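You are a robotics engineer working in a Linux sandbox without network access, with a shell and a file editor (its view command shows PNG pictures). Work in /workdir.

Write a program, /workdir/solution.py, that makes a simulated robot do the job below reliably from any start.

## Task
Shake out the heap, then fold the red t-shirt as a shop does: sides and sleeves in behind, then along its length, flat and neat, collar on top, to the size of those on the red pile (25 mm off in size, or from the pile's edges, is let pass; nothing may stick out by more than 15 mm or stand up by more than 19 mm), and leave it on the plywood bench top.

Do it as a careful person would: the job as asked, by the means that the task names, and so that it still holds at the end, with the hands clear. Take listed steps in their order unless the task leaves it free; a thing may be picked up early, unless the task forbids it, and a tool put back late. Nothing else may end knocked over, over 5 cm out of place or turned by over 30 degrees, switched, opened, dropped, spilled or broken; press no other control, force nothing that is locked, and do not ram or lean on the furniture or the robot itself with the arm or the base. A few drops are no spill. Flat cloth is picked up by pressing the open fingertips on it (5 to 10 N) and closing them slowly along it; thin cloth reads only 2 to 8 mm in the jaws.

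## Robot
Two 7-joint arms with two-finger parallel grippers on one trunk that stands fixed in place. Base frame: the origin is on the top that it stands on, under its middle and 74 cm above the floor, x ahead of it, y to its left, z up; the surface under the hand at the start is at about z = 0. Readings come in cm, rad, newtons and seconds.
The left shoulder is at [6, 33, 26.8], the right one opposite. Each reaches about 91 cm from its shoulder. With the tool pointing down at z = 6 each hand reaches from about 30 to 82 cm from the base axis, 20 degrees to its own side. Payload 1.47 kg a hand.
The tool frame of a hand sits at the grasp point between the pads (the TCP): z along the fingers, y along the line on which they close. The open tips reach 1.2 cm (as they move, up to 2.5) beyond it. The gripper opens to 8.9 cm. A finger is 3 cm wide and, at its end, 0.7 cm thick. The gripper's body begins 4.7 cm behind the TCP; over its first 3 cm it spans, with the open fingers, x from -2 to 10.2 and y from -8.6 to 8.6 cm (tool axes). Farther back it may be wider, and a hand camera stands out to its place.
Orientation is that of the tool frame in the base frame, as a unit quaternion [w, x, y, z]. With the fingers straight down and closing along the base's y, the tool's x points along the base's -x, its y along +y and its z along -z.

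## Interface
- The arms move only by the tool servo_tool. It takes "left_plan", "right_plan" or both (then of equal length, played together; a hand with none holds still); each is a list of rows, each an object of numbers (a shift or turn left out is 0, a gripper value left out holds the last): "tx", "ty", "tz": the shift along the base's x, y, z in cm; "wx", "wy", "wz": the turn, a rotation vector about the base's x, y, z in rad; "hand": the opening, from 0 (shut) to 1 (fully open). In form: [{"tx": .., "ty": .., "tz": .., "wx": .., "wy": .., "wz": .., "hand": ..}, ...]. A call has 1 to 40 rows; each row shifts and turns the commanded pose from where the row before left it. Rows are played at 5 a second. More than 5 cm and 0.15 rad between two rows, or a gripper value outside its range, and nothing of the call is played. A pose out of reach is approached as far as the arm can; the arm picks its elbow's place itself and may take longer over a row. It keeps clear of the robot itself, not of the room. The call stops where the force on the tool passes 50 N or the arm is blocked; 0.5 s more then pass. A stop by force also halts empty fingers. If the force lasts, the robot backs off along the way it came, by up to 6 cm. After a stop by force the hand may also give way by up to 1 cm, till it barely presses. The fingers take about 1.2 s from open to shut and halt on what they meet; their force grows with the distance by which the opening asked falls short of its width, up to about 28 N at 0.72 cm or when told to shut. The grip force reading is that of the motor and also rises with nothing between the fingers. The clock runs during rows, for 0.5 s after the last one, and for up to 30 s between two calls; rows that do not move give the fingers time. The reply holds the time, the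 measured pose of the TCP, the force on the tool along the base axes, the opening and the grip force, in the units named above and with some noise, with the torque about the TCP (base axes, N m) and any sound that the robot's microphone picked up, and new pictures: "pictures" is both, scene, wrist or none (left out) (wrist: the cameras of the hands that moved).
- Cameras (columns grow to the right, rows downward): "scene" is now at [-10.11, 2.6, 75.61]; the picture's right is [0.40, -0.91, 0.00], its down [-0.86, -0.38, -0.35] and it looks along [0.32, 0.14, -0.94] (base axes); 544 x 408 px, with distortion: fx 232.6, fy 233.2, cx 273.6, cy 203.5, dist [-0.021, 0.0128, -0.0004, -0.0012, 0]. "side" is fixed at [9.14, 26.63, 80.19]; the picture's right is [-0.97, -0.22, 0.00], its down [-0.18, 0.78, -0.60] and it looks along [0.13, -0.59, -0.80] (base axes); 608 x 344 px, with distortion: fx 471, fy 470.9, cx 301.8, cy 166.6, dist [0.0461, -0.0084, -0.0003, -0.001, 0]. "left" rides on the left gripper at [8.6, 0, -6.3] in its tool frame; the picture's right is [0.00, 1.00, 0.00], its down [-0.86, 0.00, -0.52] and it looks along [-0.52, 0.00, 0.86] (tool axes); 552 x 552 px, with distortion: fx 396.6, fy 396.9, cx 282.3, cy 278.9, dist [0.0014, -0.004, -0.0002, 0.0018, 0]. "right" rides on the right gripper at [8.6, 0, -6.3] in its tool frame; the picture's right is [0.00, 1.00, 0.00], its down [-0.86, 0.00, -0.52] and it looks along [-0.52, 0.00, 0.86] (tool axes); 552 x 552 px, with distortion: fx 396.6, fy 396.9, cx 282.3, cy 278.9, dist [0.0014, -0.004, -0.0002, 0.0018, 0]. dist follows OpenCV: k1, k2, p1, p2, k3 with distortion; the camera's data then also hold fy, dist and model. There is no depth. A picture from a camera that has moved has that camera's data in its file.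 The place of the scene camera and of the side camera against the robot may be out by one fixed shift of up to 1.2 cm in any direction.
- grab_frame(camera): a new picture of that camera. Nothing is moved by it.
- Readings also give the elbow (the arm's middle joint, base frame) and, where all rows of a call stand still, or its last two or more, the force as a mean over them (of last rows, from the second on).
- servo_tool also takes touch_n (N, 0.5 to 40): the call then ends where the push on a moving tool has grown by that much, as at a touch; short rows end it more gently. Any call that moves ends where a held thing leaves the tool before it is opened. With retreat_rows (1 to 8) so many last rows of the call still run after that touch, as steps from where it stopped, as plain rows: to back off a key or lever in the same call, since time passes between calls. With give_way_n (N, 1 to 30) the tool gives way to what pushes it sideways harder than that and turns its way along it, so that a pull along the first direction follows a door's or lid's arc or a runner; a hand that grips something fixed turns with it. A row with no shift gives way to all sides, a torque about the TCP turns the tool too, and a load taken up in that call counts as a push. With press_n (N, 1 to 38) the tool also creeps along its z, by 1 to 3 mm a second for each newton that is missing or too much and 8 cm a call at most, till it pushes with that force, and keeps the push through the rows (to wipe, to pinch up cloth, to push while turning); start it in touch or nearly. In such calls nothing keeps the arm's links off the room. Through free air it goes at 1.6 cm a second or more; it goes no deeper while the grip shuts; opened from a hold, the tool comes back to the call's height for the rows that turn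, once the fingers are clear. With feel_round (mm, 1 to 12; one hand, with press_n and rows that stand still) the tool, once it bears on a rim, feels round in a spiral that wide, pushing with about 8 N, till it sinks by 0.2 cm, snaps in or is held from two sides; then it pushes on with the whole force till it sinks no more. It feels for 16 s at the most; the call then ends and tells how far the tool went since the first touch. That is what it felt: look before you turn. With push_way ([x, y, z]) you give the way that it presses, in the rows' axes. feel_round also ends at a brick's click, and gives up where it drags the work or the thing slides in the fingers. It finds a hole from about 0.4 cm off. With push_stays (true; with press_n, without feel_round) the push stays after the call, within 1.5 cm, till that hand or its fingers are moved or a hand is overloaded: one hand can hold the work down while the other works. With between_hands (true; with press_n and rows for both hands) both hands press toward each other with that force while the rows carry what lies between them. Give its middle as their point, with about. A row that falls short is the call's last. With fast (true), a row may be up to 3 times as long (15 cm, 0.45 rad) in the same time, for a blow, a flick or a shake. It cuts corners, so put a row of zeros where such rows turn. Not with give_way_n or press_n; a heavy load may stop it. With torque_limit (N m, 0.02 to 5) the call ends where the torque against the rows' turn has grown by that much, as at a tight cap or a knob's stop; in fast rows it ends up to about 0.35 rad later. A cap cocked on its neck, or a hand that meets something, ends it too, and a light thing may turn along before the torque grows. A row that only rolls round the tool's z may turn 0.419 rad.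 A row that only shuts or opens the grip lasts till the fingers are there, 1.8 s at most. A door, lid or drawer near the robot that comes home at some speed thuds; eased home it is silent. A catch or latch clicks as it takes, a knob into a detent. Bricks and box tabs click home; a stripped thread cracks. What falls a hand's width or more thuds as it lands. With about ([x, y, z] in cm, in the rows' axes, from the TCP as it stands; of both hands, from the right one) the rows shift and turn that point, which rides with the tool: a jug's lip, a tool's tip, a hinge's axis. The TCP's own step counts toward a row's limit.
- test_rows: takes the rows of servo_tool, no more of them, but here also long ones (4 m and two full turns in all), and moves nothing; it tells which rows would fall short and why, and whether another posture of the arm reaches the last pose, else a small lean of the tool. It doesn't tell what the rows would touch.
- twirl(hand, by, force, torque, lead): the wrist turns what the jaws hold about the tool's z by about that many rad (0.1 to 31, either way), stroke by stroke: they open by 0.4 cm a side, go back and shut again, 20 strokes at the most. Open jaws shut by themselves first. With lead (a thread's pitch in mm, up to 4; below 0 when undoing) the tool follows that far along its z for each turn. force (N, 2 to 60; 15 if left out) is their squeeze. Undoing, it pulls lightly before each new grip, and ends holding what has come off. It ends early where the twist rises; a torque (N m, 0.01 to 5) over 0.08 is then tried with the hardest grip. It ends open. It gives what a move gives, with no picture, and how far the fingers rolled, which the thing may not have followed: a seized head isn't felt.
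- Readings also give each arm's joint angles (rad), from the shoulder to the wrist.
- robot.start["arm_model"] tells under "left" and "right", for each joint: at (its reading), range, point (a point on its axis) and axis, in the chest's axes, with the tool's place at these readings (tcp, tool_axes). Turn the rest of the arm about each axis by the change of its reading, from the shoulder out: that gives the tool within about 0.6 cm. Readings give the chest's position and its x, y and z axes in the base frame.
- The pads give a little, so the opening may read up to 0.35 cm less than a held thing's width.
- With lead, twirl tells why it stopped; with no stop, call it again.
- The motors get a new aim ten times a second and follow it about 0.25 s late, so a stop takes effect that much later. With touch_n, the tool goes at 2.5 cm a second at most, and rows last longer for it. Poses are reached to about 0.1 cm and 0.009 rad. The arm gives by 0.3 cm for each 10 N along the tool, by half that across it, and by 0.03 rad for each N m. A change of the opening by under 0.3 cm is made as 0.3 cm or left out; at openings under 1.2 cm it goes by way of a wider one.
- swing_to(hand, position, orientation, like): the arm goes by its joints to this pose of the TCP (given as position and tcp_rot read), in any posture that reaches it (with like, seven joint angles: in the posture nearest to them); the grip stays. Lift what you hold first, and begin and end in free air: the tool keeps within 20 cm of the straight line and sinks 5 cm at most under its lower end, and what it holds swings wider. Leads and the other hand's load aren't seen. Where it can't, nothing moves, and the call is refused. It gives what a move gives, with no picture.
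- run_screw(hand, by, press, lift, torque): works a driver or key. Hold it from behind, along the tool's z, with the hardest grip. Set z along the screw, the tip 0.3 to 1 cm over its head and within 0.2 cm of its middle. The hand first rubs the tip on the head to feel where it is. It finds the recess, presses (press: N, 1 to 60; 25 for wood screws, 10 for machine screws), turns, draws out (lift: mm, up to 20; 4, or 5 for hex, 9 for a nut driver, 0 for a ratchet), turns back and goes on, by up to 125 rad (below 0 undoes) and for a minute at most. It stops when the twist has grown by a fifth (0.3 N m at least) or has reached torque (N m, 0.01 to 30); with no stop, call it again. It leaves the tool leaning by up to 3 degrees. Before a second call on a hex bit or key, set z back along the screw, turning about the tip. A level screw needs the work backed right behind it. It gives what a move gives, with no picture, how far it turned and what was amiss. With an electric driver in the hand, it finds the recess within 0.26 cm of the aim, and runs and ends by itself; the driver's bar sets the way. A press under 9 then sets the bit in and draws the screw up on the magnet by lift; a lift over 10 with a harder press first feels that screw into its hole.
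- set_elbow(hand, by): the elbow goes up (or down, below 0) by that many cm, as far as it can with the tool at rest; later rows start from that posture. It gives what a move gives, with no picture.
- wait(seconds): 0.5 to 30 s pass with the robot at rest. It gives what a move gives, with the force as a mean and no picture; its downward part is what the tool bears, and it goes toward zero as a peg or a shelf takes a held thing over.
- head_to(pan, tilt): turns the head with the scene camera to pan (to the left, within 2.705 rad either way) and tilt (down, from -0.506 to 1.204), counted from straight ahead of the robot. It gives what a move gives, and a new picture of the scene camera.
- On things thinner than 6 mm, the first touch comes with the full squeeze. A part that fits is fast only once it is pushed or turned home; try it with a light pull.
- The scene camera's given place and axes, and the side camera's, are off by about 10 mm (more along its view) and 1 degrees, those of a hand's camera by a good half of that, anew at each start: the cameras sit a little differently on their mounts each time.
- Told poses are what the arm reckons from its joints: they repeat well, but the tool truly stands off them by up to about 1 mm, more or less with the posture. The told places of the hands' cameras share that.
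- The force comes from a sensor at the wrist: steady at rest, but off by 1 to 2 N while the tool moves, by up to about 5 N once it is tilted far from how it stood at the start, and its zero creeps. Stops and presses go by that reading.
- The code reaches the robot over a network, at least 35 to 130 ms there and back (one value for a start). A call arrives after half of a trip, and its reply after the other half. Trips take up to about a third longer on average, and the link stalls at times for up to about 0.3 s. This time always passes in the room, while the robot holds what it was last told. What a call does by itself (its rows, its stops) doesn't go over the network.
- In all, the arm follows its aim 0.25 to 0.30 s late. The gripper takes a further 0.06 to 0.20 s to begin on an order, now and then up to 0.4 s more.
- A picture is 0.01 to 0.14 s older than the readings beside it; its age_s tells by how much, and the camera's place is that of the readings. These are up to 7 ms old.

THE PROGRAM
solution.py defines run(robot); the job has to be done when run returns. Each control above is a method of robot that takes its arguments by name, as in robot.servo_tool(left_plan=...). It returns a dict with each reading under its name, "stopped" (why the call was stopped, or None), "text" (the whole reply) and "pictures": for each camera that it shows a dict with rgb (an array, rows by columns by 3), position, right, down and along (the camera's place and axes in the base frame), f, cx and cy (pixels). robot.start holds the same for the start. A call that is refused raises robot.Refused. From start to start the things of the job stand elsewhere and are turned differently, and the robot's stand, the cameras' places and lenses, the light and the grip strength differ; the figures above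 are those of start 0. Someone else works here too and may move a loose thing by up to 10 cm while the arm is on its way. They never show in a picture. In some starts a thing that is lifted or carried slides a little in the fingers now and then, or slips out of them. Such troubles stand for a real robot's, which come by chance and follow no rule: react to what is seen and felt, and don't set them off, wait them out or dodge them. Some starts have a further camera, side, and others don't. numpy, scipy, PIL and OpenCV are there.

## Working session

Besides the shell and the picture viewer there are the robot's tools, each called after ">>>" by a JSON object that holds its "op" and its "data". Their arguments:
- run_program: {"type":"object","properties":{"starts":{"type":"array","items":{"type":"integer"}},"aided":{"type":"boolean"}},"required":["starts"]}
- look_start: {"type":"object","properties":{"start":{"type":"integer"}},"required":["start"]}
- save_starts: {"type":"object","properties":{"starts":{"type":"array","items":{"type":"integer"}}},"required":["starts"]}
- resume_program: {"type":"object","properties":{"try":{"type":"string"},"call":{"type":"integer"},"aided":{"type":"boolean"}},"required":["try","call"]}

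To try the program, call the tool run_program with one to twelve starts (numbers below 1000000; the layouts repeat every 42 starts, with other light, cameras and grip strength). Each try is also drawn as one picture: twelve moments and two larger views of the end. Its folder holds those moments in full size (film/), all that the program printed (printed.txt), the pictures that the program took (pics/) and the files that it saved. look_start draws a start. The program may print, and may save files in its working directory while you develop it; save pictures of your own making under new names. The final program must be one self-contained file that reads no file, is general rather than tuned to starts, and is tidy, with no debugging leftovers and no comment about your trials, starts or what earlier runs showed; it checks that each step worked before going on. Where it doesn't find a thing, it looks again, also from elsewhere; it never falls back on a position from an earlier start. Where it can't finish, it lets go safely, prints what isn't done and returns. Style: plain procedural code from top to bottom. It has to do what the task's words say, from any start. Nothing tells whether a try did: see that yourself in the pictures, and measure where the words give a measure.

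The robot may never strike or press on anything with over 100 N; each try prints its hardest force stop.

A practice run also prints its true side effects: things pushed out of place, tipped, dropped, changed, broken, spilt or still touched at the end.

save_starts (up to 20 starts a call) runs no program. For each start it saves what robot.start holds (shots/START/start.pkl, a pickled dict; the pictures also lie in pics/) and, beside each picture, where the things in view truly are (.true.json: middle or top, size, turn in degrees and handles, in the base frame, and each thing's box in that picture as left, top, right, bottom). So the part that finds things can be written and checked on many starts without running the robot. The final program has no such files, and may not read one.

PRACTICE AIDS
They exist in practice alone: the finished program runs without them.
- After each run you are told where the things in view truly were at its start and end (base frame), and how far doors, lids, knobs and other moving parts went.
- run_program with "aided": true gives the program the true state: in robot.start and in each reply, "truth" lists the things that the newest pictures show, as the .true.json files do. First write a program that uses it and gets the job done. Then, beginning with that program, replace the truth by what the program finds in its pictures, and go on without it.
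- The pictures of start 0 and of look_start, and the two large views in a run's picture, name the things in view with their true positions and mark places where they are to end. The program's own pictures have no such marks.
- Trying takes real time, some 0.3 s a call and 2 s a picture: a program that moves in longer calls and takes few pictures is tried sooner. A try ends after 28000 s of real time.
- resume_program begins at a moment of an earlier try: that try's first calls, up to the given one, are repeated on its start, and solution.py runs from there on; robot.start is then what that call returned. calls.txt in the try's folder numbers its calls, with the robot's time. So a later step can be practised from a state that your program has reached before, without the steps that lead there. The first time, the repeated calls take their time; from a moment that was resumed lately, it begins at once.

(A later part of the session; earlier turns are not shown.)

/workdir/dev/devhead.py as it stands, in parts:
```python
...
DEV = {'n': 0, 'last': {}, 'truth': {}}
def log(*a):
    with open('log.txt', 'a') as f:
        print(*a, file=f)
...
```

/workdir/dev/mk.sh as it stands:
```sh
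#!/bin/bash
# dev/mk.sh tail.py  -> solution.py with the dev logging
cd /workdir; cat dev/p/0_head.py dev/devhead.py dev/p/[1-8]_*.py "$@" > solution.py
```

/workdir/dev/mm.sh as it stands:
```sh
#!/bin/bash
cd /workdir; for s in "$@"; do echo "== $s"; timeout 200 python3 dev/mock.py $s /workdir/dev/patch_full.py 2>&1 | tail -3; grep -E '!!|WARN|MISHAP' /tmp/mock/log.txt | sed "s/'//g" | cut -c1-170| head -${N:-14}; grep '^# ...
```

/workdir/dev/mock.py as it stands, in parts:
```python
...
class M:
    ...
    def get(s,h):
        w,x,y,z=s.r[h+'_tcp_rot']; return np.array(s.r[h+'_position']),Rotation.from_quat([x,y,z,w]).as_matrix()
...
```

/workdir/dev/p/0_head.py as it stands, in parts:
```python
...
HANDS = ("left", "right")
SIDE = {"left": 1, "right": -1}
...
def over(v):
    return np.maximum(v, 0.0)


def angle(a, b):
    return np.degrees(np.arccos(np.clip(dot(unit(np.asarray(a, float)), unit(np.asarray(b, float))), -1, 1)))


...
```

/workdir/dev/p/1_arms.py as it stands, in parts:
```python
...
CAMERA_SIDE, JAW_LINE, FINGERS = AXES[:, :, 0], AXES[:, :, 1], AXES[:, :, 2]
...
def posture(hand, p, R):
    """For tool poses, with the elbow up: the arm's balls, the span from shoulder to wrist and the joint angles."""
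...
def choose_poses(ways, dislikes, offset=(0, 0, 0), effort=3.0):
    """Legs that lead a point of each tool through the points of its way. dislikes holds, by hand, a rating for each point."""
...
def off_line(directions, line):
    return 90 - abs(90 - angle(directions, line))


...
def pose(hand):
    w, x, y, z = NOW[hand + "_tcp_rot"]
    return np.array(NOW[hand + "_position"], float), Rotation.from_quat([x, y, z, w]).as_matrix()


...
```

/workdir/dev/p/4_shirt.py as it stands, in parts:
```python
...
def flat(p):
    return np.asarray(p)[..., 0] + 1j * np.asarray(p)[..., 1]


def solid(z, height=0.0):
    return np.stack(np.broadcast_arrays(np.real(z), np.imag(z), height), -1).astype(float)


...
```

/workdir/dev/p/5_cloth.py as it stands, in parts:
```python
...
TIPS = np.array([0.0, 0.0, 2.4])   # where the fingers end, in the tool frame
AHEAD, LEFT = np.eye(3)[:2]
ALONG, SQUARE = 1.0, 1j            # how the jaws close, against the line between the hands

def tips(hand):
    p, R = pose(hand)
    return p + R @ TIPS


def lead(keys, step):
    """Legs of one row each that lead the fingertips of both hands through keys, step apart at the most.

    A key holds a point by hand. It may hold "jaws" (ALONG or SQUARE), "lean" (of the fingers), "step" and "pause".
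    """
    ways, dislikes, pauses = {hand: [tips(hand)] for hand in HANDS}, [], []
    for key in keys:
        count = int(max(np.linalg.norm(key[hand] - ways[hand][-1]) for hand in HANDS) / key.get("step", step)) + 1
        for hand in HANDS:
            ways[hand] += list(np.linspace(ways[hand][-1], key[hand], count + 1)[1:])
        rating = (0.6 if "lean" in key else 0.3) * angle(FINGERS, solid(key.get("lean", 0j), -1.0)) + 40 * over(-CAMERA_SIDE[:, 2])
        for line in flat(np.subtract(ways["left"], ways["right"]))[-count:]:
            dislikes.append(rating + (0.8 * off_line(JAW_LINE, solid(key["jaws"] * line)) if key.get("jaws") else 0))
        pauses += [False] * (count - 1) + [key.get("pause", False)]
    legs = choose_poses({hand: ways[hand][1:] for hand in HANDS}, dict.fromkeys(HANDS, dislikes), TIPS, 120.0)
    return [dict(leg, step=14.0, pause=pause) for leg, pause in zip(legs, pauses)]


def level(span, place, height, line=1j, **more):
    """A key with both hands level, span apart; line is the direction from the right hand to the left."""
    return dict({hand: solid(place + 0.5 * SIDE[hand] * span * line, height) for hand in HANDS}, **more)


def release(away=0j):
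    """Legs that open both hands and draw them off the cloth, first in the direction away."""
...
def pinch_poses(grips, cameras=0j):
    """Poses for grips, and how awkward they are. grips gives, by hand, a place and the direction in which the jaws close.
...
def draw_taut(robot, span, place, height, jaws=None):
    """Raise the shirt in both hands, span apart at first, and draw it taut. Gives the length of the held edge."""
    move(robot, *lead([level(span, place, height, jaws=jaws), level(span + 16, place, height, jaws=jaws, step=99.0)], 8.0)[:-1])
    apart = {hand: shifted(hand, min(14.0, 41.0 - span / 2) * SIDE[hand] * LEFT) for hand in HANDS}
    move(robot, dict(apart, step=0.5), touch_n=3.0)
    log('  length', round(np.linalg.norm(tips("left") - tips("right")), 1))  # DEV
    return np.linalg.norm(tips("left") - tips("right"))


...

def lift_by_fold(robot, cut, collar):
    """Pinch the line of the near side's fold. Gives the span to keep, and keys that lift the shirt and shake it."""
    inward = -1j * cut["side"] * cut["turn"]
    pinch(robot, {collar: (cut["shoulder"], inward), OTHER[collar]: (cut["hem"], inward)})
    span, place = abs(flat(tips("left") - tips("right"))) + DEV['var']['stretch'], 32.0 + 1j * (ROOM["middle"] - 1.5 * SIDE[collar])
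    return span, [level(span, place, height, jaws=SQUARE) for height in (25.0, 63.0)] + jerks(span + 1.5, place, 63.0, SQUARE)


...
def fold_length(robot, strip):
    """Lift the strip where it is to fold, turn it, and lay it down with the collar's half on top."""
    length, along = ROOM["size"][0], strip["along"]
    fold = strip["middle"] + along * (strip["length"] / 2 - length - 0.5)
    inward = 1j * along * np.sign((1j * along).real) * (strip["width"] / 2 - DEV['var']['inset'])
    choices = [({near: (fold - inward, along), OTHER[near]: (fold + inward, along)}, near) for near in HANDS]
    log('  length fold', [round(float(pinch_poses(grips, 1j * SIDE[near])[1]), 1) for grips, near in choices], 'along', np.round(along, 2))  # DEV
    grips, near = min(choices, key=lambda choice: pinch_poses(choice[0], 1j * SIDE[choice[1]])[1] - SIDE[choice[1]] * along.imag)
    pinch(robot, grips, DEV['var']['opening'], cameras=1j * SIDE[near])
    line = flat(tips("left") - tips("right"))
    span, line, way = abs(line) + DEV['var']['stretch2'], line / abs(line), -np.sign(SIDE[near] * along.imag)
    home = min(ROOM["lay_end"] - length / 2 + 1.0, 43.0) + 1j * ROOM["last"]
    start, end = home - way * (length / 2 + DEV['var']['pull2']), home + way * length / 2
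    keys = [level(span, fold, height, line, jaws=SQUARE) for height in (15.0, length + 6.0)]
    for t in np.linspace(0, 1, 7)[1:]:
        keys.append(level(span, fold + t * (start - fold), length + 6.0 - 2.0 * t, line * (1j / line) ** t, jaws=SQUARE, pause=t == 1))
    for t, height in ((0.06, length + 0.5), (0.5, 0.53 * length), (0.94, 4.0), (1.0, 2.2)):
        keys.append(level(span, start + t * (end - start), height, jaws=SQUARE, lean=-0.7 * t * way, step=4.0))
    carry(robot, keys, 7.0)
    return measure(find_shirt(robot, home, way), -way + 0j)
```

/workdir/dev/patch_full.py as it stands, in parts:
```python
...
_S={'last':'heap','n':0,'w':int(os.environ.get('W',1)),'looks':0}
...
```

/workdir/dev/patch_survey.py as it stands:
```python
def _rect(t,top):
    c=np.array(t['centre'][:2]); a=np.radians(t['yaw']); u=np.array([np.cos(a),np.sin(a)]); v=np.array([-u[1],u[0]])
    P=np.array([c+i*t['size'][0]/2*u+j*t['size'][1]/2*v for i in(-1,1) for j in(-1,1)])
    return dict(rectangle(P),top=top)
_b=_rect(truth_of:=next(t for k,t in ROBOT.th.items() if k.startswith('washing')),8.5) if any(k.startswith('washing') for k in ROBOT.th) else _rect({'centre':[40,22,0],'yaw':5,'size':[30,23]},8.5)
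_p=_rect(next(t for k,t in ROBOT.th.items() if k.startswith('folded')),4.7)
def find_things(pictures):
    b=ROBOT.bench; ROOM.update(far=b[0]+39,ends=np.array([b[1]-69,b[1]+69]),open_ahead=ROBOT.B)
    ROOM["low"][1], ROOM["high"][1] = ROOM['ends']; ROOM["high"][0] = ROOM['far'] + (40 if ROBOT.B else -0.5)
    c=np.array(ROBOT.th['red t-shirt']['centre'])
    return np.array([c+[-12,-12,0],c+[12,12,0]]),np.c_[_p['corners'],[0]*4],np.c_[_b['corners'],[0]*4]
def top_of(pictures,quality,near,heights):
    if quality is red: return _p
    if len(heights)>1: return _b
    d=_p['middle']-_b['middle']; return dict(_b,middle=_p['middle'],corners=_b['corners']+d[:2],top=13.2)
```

```bash
cd /workdir; cat dev/mock.py | head -150; python3 - <<'E'
import re
s=open('/workdir/dev/p/5_cloth.py').read()
old=s[s.index('def lead(keys, step):'):s.index('def level(')]
new='''def lead(keys, step):
    """Legs of one row each that lead the fingertips of both hands through keys, step apart at the most.

    A key holds a point by hand. It may hold "jaws" (ALONG, SQUARE or KEPT), "lean" (of the fingers), "step" and "pause".
    """
    ways, dislikes, pauses = {hand: [tips(hand)] for hand in HANDS}, {hand: [] for hand in HANDS}, []
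    for key in keys:
        count = int(max(np.linalg.norm(key[hand] - ways[hand][-1]) for hand in HANDS) / key.get("step", step)) + 1
        for hand in HANDS:
            ways[hand] += list(np.linspace(ways[hand][-1], key[hand], count + 1)[1:])
        lines = flat(np.subtract(ways["left"], ways["right"]))
        for hand, line in product(HANDS, lines[-count:]):
            rating = (0.6 if "lean" in key else 0.3) * angle(FINGERS, solid(key.get("lean", 0j), -1.0)) + 40 * over(-CAMERA_SIDE[:, 2])
            if key.get("jaws") == KEPT:
                rating += angle(JAW_LINE, solid(1j * line * np.sign((flat(pose(hand)[1][:, 1]) / lines[0]).imag)))
            elif "jaws" in key:
                rating += 0.8 * off_line(JAW_LINE, solid(key["jaws"] * line))
            dislikes[hand].append(rating)
        pauses += [False] * (count - 1) + [key.get("pause", False)]
    legs = choose_poses({hand: ways[hand][1:] for hand in HANDS}, dislikes, TIPS, 120.0)
    return [dict(leg, step=14.0, pause=pause) for leg, pause in zip(legs, pauses)]


'''
s=s.replace(old,new)
s=s.replace('''ALONG, SQUARE = 1.0, 1j            # how the jaws close, against the line between the hands''','''ALONG, SQUARE, KEPT = 1.0, 1j, -1j   # how the jaws close, against the line between the hands; KEPT is square without a twist''')
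s=s.replace('elif "jaws" in key:','elif key.get("jaws"):')
a,b=s.split('def lift_by_fold')
s=a+'def lift_by_fold'+b.replace('SQUARE','KEPT')
open('/workdir/dev/p/5_cloth.py','w').write(s)
E
export OPENBLAS_NUM_THREADS=1; dev/mk.sh dev/x_full.py; for W in 1 -1; do for s in 1 19 6 23; do W=$W N=12 dev/mm.sh $s; grep -E 'yawed|length fold' /tmp/mock/log.txt | tail -7; done; done
```

```text
"""joint-level mock: python3 dev/mock.py START [patch.py]  (catches exceptions, reports near hits)"""
import pickle, os, copy, sys, json, glob
src=open(os.environ.get('SOL','/workdir/solution.py')).read(); os.makedirs('/tmp/mock',exist_ok=True); os.chdir('/tmp/mock')
if os.path.exists('log.txt'): os.remove('log.txt')
exec(src)
PULL=float(os.environ.get('PULL',0.0))
def _rodr(axis, a):
    x, y, z = axis
    K = np.array([[0, -z, y], [z, 0, -x], [-y, x, 0]])
    return np.eye(3) + np.sin(a) * K + (1 - np.cos(a)) * K @ K
def _fk(m, q):
    R, t = np.eye(3), np.array([0, 0, 26.8]); pts, axes = [], []
    for k in range(7):
        p, a = np.array(m['point'][k]), np.array(m['axis'][k]); a = a / np.linalg.norm(a)
        pts.append(R @ p + t); axes.append(R @ a)
        Q = _rodr(a, q[k] - m['at'][k]); t = t + R @ (p - Q @ p); R = R @ Q
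    return R @ np.array(m['tcp']) + t, R @ np.array(m['tool_axes']).T, np.array(pts), np.array(axes)
def _ik(m,q,p,R,n=4,pull=0):
    lim=np.array(m['range'])
    for it in range(n):
        pp,RR,pts,axes=_fk(m,q)
        e=np.r_[p-pp,30*Rotation.from_matrix(R@RR.T).as_rotvec()]
        J=np.r_[np.cross(axes,pp-pts).T,30*axes.T]
        dq=J.T@np.linalg.solve(J@J.T+1*np.eye(6),e)
        if pull and it==0:
            nv=np.linalg.svd(J)[2][-1]; dq=dq-pull*nv*(nv@((q-lim.mean(1))/(lim[:,1]-lim[:,0])**2*37))
        q=np.clip(q+dq*min(1,0.3/(np.abs(dq).max()+1e-9)),lim[:,0]+.02,lim[:,1]-.02)
    pp,RR,pts,axes=_fk(m,q)
    return q,np.linalg.norm(np.r_[p-pp,30*Rotation.from_matrix(R@RR.T).as_rotvec()]),pts
class M:
    class Refused(Exception): pass
    def __init__(s,i):
        s.start=pickle.load(open(f'/workdir/shots/{i}/start.pkl','rb'))
        th={}
        for f in glob.glob(f'/workdir/shots/{i}/pics/*.true.json'):
            for t in json.load(open(f))['things']: th[t['name']]=t
        b=th['plywood bench top']['top']; s.bench=b
        if not any(k.startswith('folded') for k in th):
            th['folded']={'name':'folded','centre':[20,b[1]-40,3.7] if b[0]>25 else [36,b[1]+34,3.7],'yaw':90,'size':[28.6,37.2,2]}
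        s.start['truth']=list(th.values()); s.th=th
        s.r=copy.deepcopy(s.start); s.m=s.start['arm_model']; s.B=b[0]<25
    def out(s): return s.r
    def put(s,h,p,R,q=None):
        x,y,z,w=Rotation.from_matrix(R).as_quat()
        s.r[h+'_position']=np.round(p,2).tolist(); s.r[h+'_tcp_rot']=[w,x,y,z]
        q,e,pts=_ik(s.m[h],np.array(s.r[h+'_joint angles'] if q is None else q),np.array(p),R,4,PULL)
        s.r[h+'_joint angles']=q.tolist(); s.r[h+'_elbow']=pts[3].tolist()
        return e,pts
    def get(s,h):
        w,x,y,z=s.r[h+'_tcp_rot']; return np.array(s.r[h+'_position']),Rotation.from_quat([x,y,z,w]).as_matrix()
    def swing_to(s,hand,position,orientation,like=None):
        w,x,y,z=orientation; s.put(hand,position,Rotation.from_quat([x,y,z,w]).as_matrix(),like); s.r['clock']+=3.5; return s.out()
    def set_elbow(s,hand,by):
        p,R=s.get(hand); m=s.m[hand]; q=np.array(s.r[hand+'_joint angles']); z0=_fk(m,q)[2][3][2]
        for it in range(100):
            pp,RR,pts,axes=_fk(m,q); nv=np.linalg.svd(np.r_[np.cross(axes,pp-pts).T,30*axes.T])[2][-1]
            c=[_ik(m,q+d*nv,p,R) for d in (-.05,.05)]; b=max(c,key=lambda c:c[2][3][2])
            if b[2][3][2]<pts[3][2]+0.02 or pts[3][2]>z0+by: break
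            q=b[0]
        s.put(hand,p,R,q); s.r['clock']+=1.5; return s.out()
    def head_to(s,**k): s.r['clock']+=1.3; return s.out()
    def wait(s,**k): return s.out()
    def grab_frame(s,camera): return s.out()
    def servo_tool(s,left_plan=None,right_plan=None,fast=False,**k):
        plans={h:pl for h,pl in (('left',left_plan),('right',right_plan)) if pl}
        n=len(left_plan or right_plan); assert 1<=n<=40
        assert not (fast and 'press_n' in k)
        bad={}
        def warn(key,v,i):
            if v>0 and v>bad.get(key,(0,0))[0]: bad[key]=(round(float(v),1),i)
        for i in range(n):
            balls={}
            for h in HANDS:
                p,R=s.get(h)
                if h in plans:
                    row=plans[h][i]
                    d=np.array([row.get(a,0) for a in('tx','ty','tz')]);w=np.array([row.get(a,0) for a in('wx','wy','wz')])
                    assert np.linalg.norm(d)<=(15 if fast else 5) and np.linalg.norm(w)<=(.45 if fast else .15),(d,w)
                    s.put(h,p+d/2,Rotation.from_rotvec(w/2).as_matrix()@R)
                    p,R=p+d,Rotation.from_rotvec(w).as_matrix()@R
                    e,pts=s.put(h,p,R); warn(h+' short',e-1,i)
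                    if 'hand' in row:
                        assert 0<=row['hand']<=1
                        s.r[h+'_grip_width']=max(row['hand']*8.88,0.4); s.r[h+'_grasp_force']=25 if row['hand']<0.04 else 0
                else: pts=_fk(s.m[h],np.array(s.r[h+'_joint angles']))[2]
                sh,el,wr=np.array([6,33*SIDE[h],26.8]),pts[3],pts[5]
                B=np.r_[[sh+t*(el-sh) for t in (.3,.65,1)],[el+t*(wr-el) for t in (.35,.7,1)],p+HAND_BALLS@R.T]
                balls[h]=B; rad=BALL_RADII[-len(B):]
                if s.B: warn(h+' backwall',-10.5-el[0],i); warn(h+' sidewall',(B[:,1]+rad+1).max()-(s.bench[1]+69),i)
                else: warn(h+' farwall',(B[:,0]+rad).max()-(s.bench[0]+39),i); warn(h+' sidewall',(s.bench[1]-69)-(B[:,1]-rad-1).min(),i)
                warn(h+' table',(rad-B[:,2]).max(),i); warn(h+' j7',abs(s.r[h+'_joint angles'][6])-2.9,i)
            warn('arms',-(np.linalg.norm(balls['left'][:,None]-balls['right'],axis=-1)-rad[:,None]-rad).min(),i)
        s.r['clock']=round(s.r['clock']+0.2*n+0.6,1)
        if bad: log('  !!',bad,'of',n)
        return s.out()
if __name__=='__main__':
    ROBOT=M(int(sys.argv[1]))
    if len(sys.argv)>2: exec(open(sys.argv[2]).read())
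    run(ROBOT)
== 1
#50 [    7 cpu 7.3] 122.8 28rows draw_taut<spread<fold_shirt  WARN {r short: 5.3} 
#88 [   12 cpu 12.4] 216.9 3rows    
      yawed [-4, -3] fingers [[0.2, 0.4], [0.2, 0.0]] jaws [-3, 0]
      yawed [3, 0] fingers [[-0.0, -0.0], [-0.0, -0.0]] jaws [0, 0]
      yawed [1, 1] fingers [[-0.2, 0.4], [-0.2, 0.4]] jaws [3, 3]
  length fold [0.2, 0.5] along 1j
      yawed [-74, -91] fingers [[0.3, -0.3], [0.2, 0.1]] jaws [18, -1]
      yawed [-15, -11] fingers [[-0.0, 0.0], [-0.3, 0.1]] jaws [0, -15]
      yawed [15, 63] fingers [[0.2, 0.2], [-0.0, 0.0]] jaws [-74, -86]
== 19
#40 [    6 cpu 6.2] 97.3 28rows draw_taut<spread<fold_shirt  WARN {l short: 4.9} 
#47 [    7 cpu 7.3] 114.5 28rows draw_taut<spread<fold_shirt  WARN {r short: 4.2} 
#85 [   12 cpu 12.3] 208.0 2rows    
      yawed [-11, 6] fingers [[0.2, -0.0], [0.3, -0.5]] jaws [0, 6]
      yawed [0, -6] fingers [[-0.0, 0.0], [-0.0, 0.0]] jaws [0, 0]
      yawed [0, 0] fingers [[-0.4, -0.0], [-0.4, -0.2]] jaws [0, -3]
  length fold [0.2, 0.2] along 1j
      yawed [-88, -76] fingers [[0.2, -0.1], [0.3, -0.1]] jaws [1, 17]
      yawed [-1, -15] fingers [[-0.0, 0.4], [-0.2, -0.0]] jaws [0, 0]
      yawed [-25, -15] fingers [[-0.0, -0.0], [0.2, -0.2]] jaws [-70, 74]
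== 6
#43 [    6 cpu 6.0] 100.8 28rows draw_taut<spread<fold_shirt  WARN {r short: 8.2} 
#58 [    8 cpu 8.8] 143.0 16rows carry<turn_over<fold_shirt  WARN {l pole/4: 1.7} 
#70 [   10 cpu 10.3] 175.3 15rows pinch<fold_length<fold_shirt  WARN {l clash: 3.3, l long: 1, r clash: 3.3} 
  !! {arms: (0.0, 10)} of 35
#72 [   11 cpu 11.1] 184.3 35rows carry<fold_length<fold_shirt  WARN {l clash: 3.9, r clash: 3.9, l long: 1} 
  !! {arms: (2.0, 4)} of 14
#74 [   11 cpu 11.4] 191.7 14rows look_down<find_shirt<fold_length  WARN {l clash: 8.5, r clash: 8.5} 
#93 [   12 cpu 12.4] 223.4 5rows    
      yawed [0, 0] fingers [[0.0, -0.6], [0.0, -0.6]] jaws [0, 0]
      yawed [0, 0] fingers [[-0.0, -0.2], [-0.0, -0.2]] jaws [0, 0]
      yawed [0, 0] fingers [[0.0, 0.2], [-0.0, 0.0]] jaws [0, 0]
  length fold [2.3, 7.5] along (-0+1j)
      yawed [263, -92] fingers [[0.4, -0.2], [0.2, 0.0]] jaws [3, 0]
      yawed [-27, -1] fingers [[-0.0, 0.4], [-0.6, -0.0]] jaws [-27, 0]
      yawed [35, 29] fingers [[0.2, 0.2], [-0.0, -0.0]] jaws [-74, -61]
== 23
#43 [    5 cpu 5.6] 101.4 28rows draw_taut<spread<fold_shirt  WARN {r short: 2.6} 
  !! {arms: (0.4, 6)} of 11
#47 [    6 cpu 6.2] 112.2 11rows pinch<take_trailing<spread  WARN {l clash: 6.7, r clash: 6.7} 
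#69 [    9 cpu 9.6] 170.4 16rows pinch<fold_length<fold_shirt  WARN {l long: 1} 
  !! {arms: (2.7, 17)} of 39
#71 [   10 cpu 10.4] 180.2 39rows carry<fold_length<fold_shirt  WARN {l clash: 13.0, r clash: 13.0, l long: 1} 
  !! {arms: (5.4, 16)} of 17
#72 [   10 cpu 10.5] 184.2 17rows carry<fold_length<fold_shirt  WARN {l clash: 13.0, r clash: 13.0} 
  !! {arms: (1.4, 5)} of 15
#74 [   10 cpu 10.7] 189.3 15rows look_down<find_shirt<fold_length  WARN {l clash: 7.1, r clash: 7.1} 
#88 [   11 cpu 11.3] 215.2 6rows carry_basket<move_basket  WARN {r short: 4.6} 
#92 [   11 cpu 11.5] 221.1 5rows    
      yawed [0, 0] fingers [[0.0, -0.8], [0.0, -0.6]] jaws [0, 0]
      yawed [0, 0] fingers [[-0.0, -0.4], [-0.0, -0.2]] jaws [0, 0]
      yawed [0, 0] fingers [[-0.0, 0.0], [0.0, -0.0]] jaws [0, 0]
  length fold [4.5, 11.6] along (-0+1j)
      yawed [302, -89] fingers [[0.4, -0.2], [0.2, -0.0]] jaws [3, 0]
      yawed [-28, -4] fingers [[0.0, 0.2], [-0.5, -0.3]] jaws [-29, -7]
      yawed [35, -25] fingers [[0.2, 0.2], [0.0, -0.0]] jaws [-74, 65]
== 1
#50 [    7 cpu 6.8] 123.2 28rows draw_taut<spread<fold_shirt  WARN {l short: 4.7} 
#88 [   11 cpu 11.4] 214.7 3rows    
      yawed [3, 4] fingers [[0.2, -0.0], [0.2, -0.4]] jaws [0, 3]
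      yawed [0, -3] fingers [[-0.0, 0.0], [-0.0, 0.0]] jaws [0, 0]
      yawed [-1, -1] fingers [[-0.2, -0.4], [-0.2, -0.4]] jaws [-3, -3]
  length fold [0.5, 0.2] along (-0-1j)
      yawed [70, 74] fingers [[0.3, -0.1], [0.3, 0.3]] jaws [-15, -18]
      yawed [16, 4] fingers [[-0.2, 0.1], [-0.3, 0.3]] jaws [1, -12]
      yawed [15, 63] fingers [[0.2, 0.2], [-0.0, 0.0]] jaws [-74, -86]
== 19
#88 [   12 cpu 11.8] 214.1 2rows    
      yawed [4, 11] fingers [[0.2, -0.0], [0.2, 0.0]] jaws [0, 0]
      yawed [0, 0] fingers [[-0.0, 0.0], [-0.0, -0.0]] jaws [0, 0]
      yawed [0, 0] fingers [[-0.4, -0.2], [-0.4, 0.0]] jaws [-3, 0]
  length fold [0.2, 0.2] along (-0-1j)
      yawed [87, 73] fingers [[0.2, -0.0], [0.3, 0.3]] jaws [0, -18]
      yawed [3, 46] fingers [[-0.2, 0.4], [-0.3, 0.2]] jaws [3, 32]
      yawed [-25, -15] fingers [[-0.0, -0.0], [0.2, -0.2]] jaws [-70, 74]
== 6
#40 [    5 cpu 5.6] 93.2 13rows pinch<shake_out<fold_shirt  WARN {r basket/12: 1.7} 
#41 [    5 cpu 5.6] 94.6 4rows pinch<shake_out<fold_shirt  WARN {r basket/12: 1.7} 
#42 [    6 cpu 6.6] 101.8 33rows look_at<take_trailing<take_lowest  WARN {r basket/12: 1.7} 
#54 [    8 cpu 8.7] 133.9 28rows draw_taut<spread<fold_shirt  WARN {r short: 10.1} 
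#81 [   13 cpu 13.1] 205.8 15rows pinch<fold_length<fold_shirt  WARN {l long: 1} 
#84 [   14 cpu 13.9] 216.3 35rows carry<fold_length<fold_shirt  WARN {l clash: 2.3, r clash: 2.3, l long: 1} 
#102 [   15 cpu 15.0] 250.5 5rows    
      yawed [0, 0] fingers [[-0.0, -0.6], [0.0, -0.6]] jaws [0, 0]
      yawed [0, 0] fingers [[0.0, -0.2], [-0.0, -0.2]] jaws [0, 0]
      yawed [0, 0] fingers [[-0.0, 0.2], [0.0, 0.0]] jaws [0, 0]
  length fold [2.3, 7.5] along (-0+1j)
      yawed [263, -92] fingers [[0.4, -0.2], [0.2, 0.0]] jaws [3, 0]
      yawed [-27, -1] fingers [[-0.0, 0.4], [-0.6, -0.0]] jaws [-27, 0]
      yawed [35, 29] fingers [[0.2, 0.2], [-0.0, -0.0]] jaws [-74, -61]
== 23
#54 [    8 cpu 8.8] 133.5 28rows draw_taut<spread<fold_shirt  WARN {r short: 14.8} 
  !! {arms: (0.3, 6)} of 11
#58 [    9 cpu 9.4] 144.3 11rows pinch<take_trailing<spread  WARN {l clash: 6.8, r clash: 6.8} 
#77 [   12 cpu 12.6] 196.1 14rows look_down<find_shirt<fold_sides  WARN {r short: 4.3} 
#79 [   12 cpu 12.8] 203.4 16rows pinch<fold_length<fold_shirt  WARN {l clash: 2.6, l long: 1, r clash: 2.6} 
  !! {arms: (0.7, 10)} of 39
#81 [   13 cpu 13.5] 213.2 39rows carry<fold_length<fold_shirt  WARN {l clash: 5.2, r clash: 5.2, l long: 1} 
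  !! {arms: (0.9, 5)} of 15
#83 [   13 cpu 13.8] 220.8 15rows look_down<find_shirt<fold_length  WARN {l clash: 5.6, r clash: 5.6} 
#99 [   14 cpu 14.5] 248.0 5rows    
      yawed [0, 0] fingers [[0.0, -0.8], [0.0, -0.6]] jaws [0, 0]
      yawed [0, 0] fingers [[-0.0, -0.4], [-0.0, -0.2]] jaws [0, 0]
      yawed [0, 0] fingers [[-0.0, 0.0], [0.0, -0.0]] jaws [0, 0]
  length fold [4.5, 11.6] along (-0+1j)
      yawed [302, -89] fingers [[0.4, -0.2], [0.2, -0.0]] jaws [3, 0]
      yawed [-28, -4] fingers [[0.0, 0.2], [-0.5, -0.3]] jaws [-29, -7]
      yawed [35, -25] fingers [[0.2, 0.2], [-0.0, -0.0]] jaws [-74, 65]
```

```bash
cd /workdir; python3 - <<'E'
s=open('/workdir/dev/p/5_cloth.py').read()
s=s.replace("pinch_poses(grips, 1j * SIDE[near])","pinch_poses(grips, 1.0)").replace("pinch_poses(choice[0], 1j * SIDE[choice[1]])","pinch_poses(choice[0], 1.0)").replace("cameras=1j * SIDE[near])","cameras=1.0)")
s=s.replace("min(14.0, 41.0 - span / 2)","min(10.0, 41.0 - span / 2)")
open('/workdir/dev/p/5_cloth.py','w').write(s)
E
export OPENBLAS_NUM_THREADS=1; dev/mk.sh dev/x_full.py; for W in 1 -1; do for s in 1 6 23 25; do W=$W N=12 dev/mm.sh $s; grep -E 'yawed|length fold' /tmp/mock/log.txt | tail -4; done; done
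```

```text
== 1
  !! {right j7: (0.1, 18), right short: (3.7, 18)} of 19
#45 [    6 cpu 6.8] 112.7 19rows look_at<take_trailing<spread  WARN {r short: 11.3, r long: 1} 
#90 [   12 cpu 12.2] 221.3 3rows    
  length fold [0.2, 0.5] along 1j
      yawed [-74, -91] fingers [[0.3, -0.3], [0.2, 0.1]] jaws [18, -1]
      yawed [-15, -11] fingers [[-0.0, 0.0], [-0.3, 0.1]] jaws [0, -15]
      yawed [15, 63] fingers [[0.2, 0.2], [-0.0, 0.0]] jaws [-74, -86]
== 6
#58 [    9 cpu 9.0] 142.2 16rows carry<turn_over<fold_shirt  WARN {l pole/4: 1.1} 
#72 [   11 cpu 11.1] 181.7 24rows carry<fold_length<fold_shirt  WARN {l clash: 2.4, r clash: 2.4} 
#90 [   12 cpu 12.2] 215.7 5rows    
  length fold [2.3, 7.5] along (-0+1j)
      yawed [-44, -91] fingers [[0.3, -0.3], [0.2, -0.0]] jaws [18, 0]
      yawed [-16, -10] fingers [[-0.0, 0.2], [-0.6, 0.2]] jaws [0, -15]
      yawed [35, 29] fingers [[0.2, 0.2], [-0.0, -0.0]] jaws [-74, -61]
== 23
  !! {arms: (0.3, 6)} of 11
#47 [    6 cpu 6.7] 111.6 11rows pinch<take_trailing<spread  WARN {l clash: 6.7, r clash: 6.7} 
  !! {arms: (3.9, 10)} of 26
#71 [   11 cpu 10.8] 176.8 26rows carry<fold_length<fold_shirt  WARN {l clash: 14.5, r clash: 14.5} 
#92 [   12 cpu 12.1] 218.9 7rows    
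  length fold [4.5, 11.6] along (-0+1j)
      yawed [-9, -91] fingers [[0.3, -0.3], [0.2, -0.0]] jaws [18, 0]
      yawed [-16, -1] fingers [[-0.0, 0.0], [-0.6, -0.0]] jaws [0, 0]
      yawed [35, -25] fingers [[0.2, 0.2], [0.0, -0.0]] jaws [-74, 65]
== 25
  !! {right backwall: (0.0, 6)} of 15
  !! {arms: (0.2, 9)} of 14
#67 [   10 cpu 10.2] 165.6 14rows pinch<fold_length<fold_shirt  WARN {l clash: 2.5, r clash: 2.5} 
#87 [   12 cpu 12.0] 209.2 5rows    
  length fold [0.1, 2.7] along (-0+1j)
      yawed [-87, -97] fingers [[0.2, -0.1], [0.2, 0.1]] jaws [1, -1]
      yawed [-1, -11] fingers [[-0.0, 0.2], [-0.3, 0.1]] jaws [0, -15]
      yawed [5, -4] fingers [[0.2, 0.2], [0.0, -0.0]] jaws [-74, 86]
== 1
#41 [    6 cpu 6.0] 100.5 13rows draw_taut<spread<fold_shirt  WARN {r short: 8.6} 
#89 [   12 cpu 12.3] 217.8 3rows    
  length fold [0.5, 0.2] along (-0-1j)
      yawed [70, 74] fingers [[0.3, -0.1], [0.3, 0.3]] jaws [-15, -18]
      yawed [16, 4] fingers [[-0.2, 0.1], [-0.3, 0.3]] jaws [1, -12]
      yawed [15, 63] fingers [[0.2, 0.2], [-0.0, 0.0]] jaws [-74, -86]
== 6
#40 [    5 cpu 4.9] 92.4 13rows pinch<shake_out<fold_shirt  WARN {r basket/12: 1.7} 
#41 [    5 cpu 4.9] 93.8 4rows pinch<shake_out<fold_shirt  WARN {r basket/12: 1.7} 
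#42 [    5 cpu 5.8] 101.0 33rows look_at<take_trailing<take_lowest  WARN {r basket/12: 1.7} 
#54 [    7 cpu 7.6] 131.7 20rows draw_taut<spread<fold_shirt  WARN {r short: 18.9} 
#71 [   10 cpu 10.2] 176.9 16rows carry<turn_over<fold_shirt  WARN {l pole/4: 1.1} 
  !! {arms: (1.9, 11)} of 24
#84 [   12 cpu 12.0] 214.1 24rows carry<fold_length<fold_shirt  WARN {l clash: 11.2, r clash: 11.2} 
#104 [   13 cpu 13.0] 254.5 7rows    
  length fold [2.3, 7.5] along (-0+1j)
      yawed [-44, -91] fingers [[0.3, -0.3], [0.2, -0.0]] jaws [18, 0]
      yawed [-16, -10] fingers [[-0.0, 0.2], [-0.6, 0.2]] jaws [0, -15]
      yawed [35, 29] fingers [[0.2, 0.2], [0.0, -0.0]] jaws [-74, -61]
== 23
#54 [    8 cpu 7.8] 132.3 20rows draw_taut<spread<fold_shirt  WARN {r short: 9.6} 
#55 [    8 cpu 8.2] 134.3 7rows carry<spread<fold_shirt  WARN {r short: 2.5} 
  !! {arms: (0.4, 6)} of 11
#58 [    8 cpu 8.4] 143.1 11rows pinch<take_trailing<spread  WARN {l clash: 6.7, r clash: 6.7} 
#77 [   11 cpu 11.5] 194.9 14rows look_down<find_shirt<fold_sides  WARN {r short: 4.5} 
#79 [   11 cpu 11.6] 201.8 14rows pinch<fold_length<fold_shirt  WARN {l clash: 4.6, r clash: 4.6} 
  !! {arms: (0.7, 10)} of 26
#81 [   12 cpu 12.3] 209.0 26rows carry<fold_length<fold_shirt  WARN {l clash: 3.5, r clash: 3.5} 
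#98 [   13 cpu 13.2] 243.4 6rows carry_basket<move_basket  WARN {r short: 4.6} 
#102 [   13 cpu 13.4] 249.3 5rows    
  length fold [4.5, 11.6] along (-0+1j)
      yawed [-9, -91] fingers [[0.3, -0.3], [0.2, -0.0]] jaws [18, 0]
      yawed [-16, -1] fingers [[-0.0, 0.0], [-0.6, -0.0]] jaws [0, 0]
      yawed [35, -25] fingers [[0.2, 0.2], [0.0, -0.0]] jaws [-74, 65]
== 25
  !! {right backwall: (0.0, 6)} of 15
#40 [    5 cpu 5.2] 95.0 18rows draw_taut<spread<fold_shirt  WARN {l clash: 4.8, r clash: 4.8} 
#64 [    8 cpu 8.5] 155.4 9rows carry<fold_sides<fold_shirt  WARN {l short: 7.0} 
  !! {right backwall: (0.0, 5)} of 15
  !! {arms: (0.9, 4)} of 18
#69 [    9 cpu 9.3] 170.8 18rows carry<fold_length<fold_shirt  WARN {l clash: 6.0, r clash: 6.0} 
#90 [   10 cpu 10.5] 211.9 5rows    
  length fold [0.1, 0.7] along -1j
      yawed [85, 83] fingers [[0.2, 0.0], [0.2, 0.2]] jaws [0, -17]
      yawed [-14, 4] fingers [[-0.1, 0.2], [-0.3, 0.1]] jaws [-14, -15]
      yawed [5, -4] fingers [[0.2, 0.2], [0.0, -0.0]] jaws [-74, 86]
```

```bash
cd /workdir; export OPENBLAS_NUM_THREADS=1; cat >> dev/patch_full.py <<'E'
if os.environ.get('ROWS'):
    _put=M.put
    def _p(s,h,p,R,q=None):
        e,pts=_put(s,h,p,R,q)
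        _S['n']+=1
        if DEV['n'] in eval(os.environ['ROWS']) and _S['n']%2==0 and h[0] in os.environ.get('H','lr'):
            log('   row',h[0],np.round(p),'fing',np.round(R[:,2],1),'cam',np.round(R[:,0],1),'q',np.round(s.r[h+'_joint angles'],1),'model',np.round(posture(h,np.array(p),R)[2],1),round(float(posture(h,np.array(p),R)[1])),round(e,1))
        return e,pts
    M.put=_p
E
ROWS='[54]' H=r W=-1 dev/mm.sh 6 >/dev/null; grep -E 'row r' /tmp/mock/log.txt; ROWS='[41]' H=r W=-1 dev/mm.sh 1 >/dev/null; grep -E 'row r' /tmp/mock/log.txt; python3 -c "
import pickle;s=pickle.load(open('/workdir/shots/1/start.pkl','rb'));print(s['arm_model']['right']['range'])"
```

```text
[[-3.05433, 3.05433], [-2.02458, 2.05949], [-3.05433, 3.05433], [-0.05236, 3.15905], [-3.05433, 3.05433], [-1.65806, 3.10669], [-3.05433, 3.05433]]
```

```bash
cd /workdir; export OPENBLAS_NUM_THREADS=1; ROWS='[54]' H=r W=-1 dev/mm.sh 6 >/dev/null; grep -E 'row r' /tmp/mock/log.txt|wc; grep -B3 -A3 '^#54' /tmp/mock/log.txt | cut -c1-200; tail -12 dev/patch_full.py; head -30 dev/patch_survey.py
```

```text
      0       0       0
    r=_lr(*a)
    for h in HANDS: ROBOT.r[h+'_grasp_force']=NOW[h+'_grasp_force']=0
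    return r
if os.environ.get('ROWS'):
    _put=M.put
    def _p(s,h,p,R,q=None):
        e,pts=_put(s,h,p,R,q)
        _S['n']+=1
        if DEV['n'] in eval(os.environ['ROWS']) and _S['n']%2==0 and h[0] in os.environ.get('H','lr'):
            log('   row',h[0],np.round(p),'fing',np.round(R[:,2],1),'cam',np.round(R[:,0],1),'q',np.round(s.r[h+'_joint angles'],1),'model',np.round(posture(h,np.array(p),R)[2],1),round(float(posture(h,np.array(p),R)[1])),round(e,1))
        return e,pts
    M.put=_p
def _rect(t,top):
    c=np.array(t['centre'][:2]); a=np.radians(t['yaw']); u=np.array([np.cos(a),np.sin(a)]); v=np.array([-u[1],u[0]])
    P=np.array([c+i*t['size'][0]/2*u+j*t['size'][1]/2*v for i in(-1,1) for j in(-1,1)])
    return dict(rectangle(P),top=top)
_b=_rect(truth_of:=next(t for k,t in ROBOT.th.items() if k.startswith('washing')),8.5) if any(k.startswith('washing') for k in ROBOT.th) else _rect({'centre':[40,22,0],'yaw':5,'size':[30,23]},8.5)
_p=_rect(next(t for k,t in ROBOT.th.items() if k.startswith('folded')),4.7)
def find_things(pictures):
    b=ROBOT.bench; ROOM.update(far=b[0]+39,ends=np.array([b[1]-69,b[1]+69]),open_ahead=ROBOT.B)
    ROOM["low"][1], ROOM["high"][1] = ROOM['ends']; ROOM["high"][0] = ROOM['far'] + (40 if ROBOT.B else -0.5)
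    c=np.array(ROBOT.th['red t-shirt']['centre'])
    return np.array([c+[-12,-12,0],c+[12,12,0]]),np.c_[_p['corners'],[0]*4],np.c_[_b['corners'],[0]*4]
def top_of(pictures,quality,near,heights):
    if quality is red: return _p
    if len(heights)>1: return _b
    d=_p['middle']-_b['middle']; return dict(_b,middle=_p['middle'],corners=_b['corners']+d[:2],top=13.2)
```

```bash
cd /workdir; export OPENBLAS_NUM_THREADS=1; sed -i 's/def _p(s,h,p,R,q=None)/def _pp(s,h,p,R,q=None)/; s/M.put=_p$/M.put=_pp/; s/ and _S\[.n.\]%2==0/ and _S["n"]%4 in (0,)/' dev/patch_full.py; sed -i 's/_S\[.n.\]+=1/_S[h]=_S.get(h,0)+1/; s/_S\["n"\]%4 in (0,)/_S[h]%2==0/' dev/patch_full.py; ROWS='[54]' H=r W=-1 dev/mm.sh 6 >/dev/null; grep -E 'row r' /tmp/mock/log.txt; echo; ROWS='[41]' H=r W=-1 dev/mm.sh 1 >/dev/null; grep -E 'row r' /tmp/mock/log.txt
```

```text
   row r [ 34. -43.  77.] fing [ 0.6  0.6 -0.4] cam [ 0.6 -0.1  0.8] q [ 0.  -0.3 -0.8  1.   1.1  2.  -0.4] model [-1.3 -0.1  0.   1.   1.5  2.2 -0.5] 62 0.0
   row r [ 34. -44.  77.] fing [ 0.6  0.6 -0.4] cam [ 0.6 -0.1  0.8] q [ 0.  -0.2 -0.9  1.   1.1  2.  -0.5] model [-1.3 -0.1  0.   1.   1.5  2.2 -0.5] 62 0.0
   row r [ 34. -44.  77.] fing [ 0.6  0.6 -0.4] cam [ 0.6 -0.1  0.8] q [ 0.1 -0.2 -0.9  1.   1.1  2.  -0.5] model [-1.3 -0.1  0.   1.   1.5  2.2 -0.5] 62 0.0
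   row r [ 34. -45.  77.] fing [ 0.6  0.6 -0.4] cam [ 0.6 -0.1  0.8] q [ 0.1 -0.2 -1.   1.   1.2  2.  -0.5] model [-1.3 -0.1  0.   1.   1.5  2.2 -0.5] 62 0.0
   row r [ 34. -45.  77.] fing [ 0.6  0.6 -0.4] cam [ 0.6 -0.1  0.8] q [ 0.1 -0.2 -1.1  1.   1.2  2.1 -0.5] model [-1.3 -0.1  0.   0.9  1.5  2.2 -0.5] 62 0.0
   row r [ 34. -46.  77.] fing [ 0.6  0.6 -0.4] cam [ 0.6 -0.1  0.8] q [ 0.1 -0.1 -1.2  0.9  1.3  2.1 -0.5] model [-1.3 -0.   0.   0.9  1.5  2.2 -0.5] 63 0.0
   row r [ 34. -46.  77.] fing [ 0.6  0.6 -0.4] cam [ 0.6 -0.1  0.8] q [ 0.2 -0.1 -1.3  0.9  1.3  2.1 -0.5] model [-1.3 -0.   0.   0.9  1.5  2.2 -0.5] 63 0.0
   row r [ 34. -47.  77.] fing [ 0.6  0.6 -0.4] cam [ 0.6 -0.1  0.8] q [ 0.3 -0.1 -1.5  0.9  1.4  2.2 -0.5] model [-1.3  0.   0.   0.9  1.5  2.2 -0.5] 63 0.1
   row r [ 34. -47.  77.] fing [ 0.6  0.6 -0.4] cam [ 0.6 -0.1  0.8] q [ 0.6 -0.1 -1.6  0.9  1.3  2.1 -0.5] model [-1.3  0.   0.   0.9  1.5  2.2 -0.5] 63 0.0
   row r [ 34. -48.  77.] fing [ 0.6  0.6 -0.4] cam [ 0.6 -0.1  0.8] q [ 0.7 -0.2 -1.7  0.8  1.2  2.1 -0.5] model [-1.3  0.   0.   0.8  1.5  2.2 -0.5] 63 0.0
   row r [ 34. -48.  77.] fing [ 0.6  0.6 -0.4] cam [ 0.6 -0.1  0.8] q [ 0.8 -0.2 -1.7  0.8  1.1  2.1 -0.4] model [-1.3  0.1  0.   0.8  1.5  2.3 -0.5] 64 0.0

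   row r [ 39. -31.   5.] fing [-0.1 -0.1 -1. ] cam [ 0.6  0.8 -0.2] q [ 1.6 -0.1 -1.5  2.6 -0.4  0.7 -0.5] model [ 0.1 -0.   0.   2.6 -0.2  0.6 -0.6] 29 0.1
   row r [ 39. -29.   8.] fing [-0. -0. -1.] cam [ 0.8  0.6 -0.1] q [ 1.2 -0.4 -1.1  2.7 -0.6  0.8 -0.1] model [ 0.1 -0.2  0.   2.7 -0.1  0.7 -0.5] 28 0.0
   row r [ 39. -27.  14.] fing [ 0.  0. -1.] cam [0.9 0.5 0. ] q [ 1.1 -0.5 -0.9  2.6 -0.5  0.9  0.1] model [ 0.2 -0.3  0.   2.7  0.   0.8 -0.3] 28 0.0
   row r [ 39. -24.  20.] fing [ 0.  0. -1.] cam [0.9 0.5 0. ] q [ 1.2 -0.6 -0.8  2.5 -0.5  1.1  0.1] model [ 0.3 -0.4  0.   2.5  0.   1.  -0.2] 32 0.0
   row r [ 38. -20.  27.] fing [ 0.  0. -1.] cam [0.9 0.4 0. ] q [ 1.2 -0.6 -0.7  2.3 -0.4  1.3  0.3] model [ 0.4 -0.4  0.   2.3  0.   1.2 -0.1] 37 0.0
   row r [ 38. -17.  34.] fing [ 0.  0. -1.] cam [0.9 0.3 0. ] q [ 1.2 -0.5 -0.6  2.1 -0.3  1.5  0.4] model [ 0.5 -0.4  0.   2.1  0.   1.4  0.1] 43 0.0
   row r [ 38. -14.  41.] fing [ 0.  0. -1.] cam [0.9 0.3 0. ] q [ 1.3 -0.4 -0.5  1.8 -0.2  1.6  0.4] model [ 0.6 -0.3  0.   1.8  0.   1.6  0.2] 49 0.0
   row r [ 37. -10.  48.] fing [ 0.   0.1 -1. ] cam [1.  0.3 0.1] q [ 1.3 -0.3 -0.5  1.6 -0.1  1.7  0.5] model [ 0.6 -0.3  0.   1.6  0.1  1.7  0.3] 53 0.0
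   row r [37. -8. 54.] fing [ 0.1  0.3 -0.9] cam [1.  0.2 0.2] q [ 1.3 -0.3 -0.5  1.5 -0.   1.7  0.5] model [ 0.5 -0.3  0.   1.5  0.2  1.7  0.3] 55 0.0
   row r [36. -5. 61.] fing [ 0.1  0.5 -0.8] cam [0.9 0.2 0.3] q [ 1.3 -0.4 -0.5  1.4  0.1  1.5  0.6] model [ 0.5 -0.3  0.   1.4  0.4  1.6  0.4] 57 0.0
   row r [36. -2. 67.] fing [ 0.2  0.7 -0.7] cam [0.9 0.1 0.4] q [ 1.4 -0.3 -0.5  1.3  0.2  1.4  0.6] model [ 0.5 -0.3  0.   1.3  0.5  1.5  0.4] 58 0.0
   row r [36.  1. 72.] fing [ 0.2  0.8 -0.6] cam [0.9 0.1 0.4] q [ 1.4 -0.3 -0.5  1.3  0.2  1.3  0.6] model [ 0.6 -0.3  0.   1.3  0.6  1.4  0.4] 59 0.0
   row r [36.  2. 75.] fing [ 0.2  0.9 -0.5] cam [0.9 0.  0.4] q [ 1.4 -0.3 -0.5  1.3  0.3  1.2  0.6] model [ 0.6 -0.2  0.   1.2  0.7  1.3  0.4] 59 0.0
```

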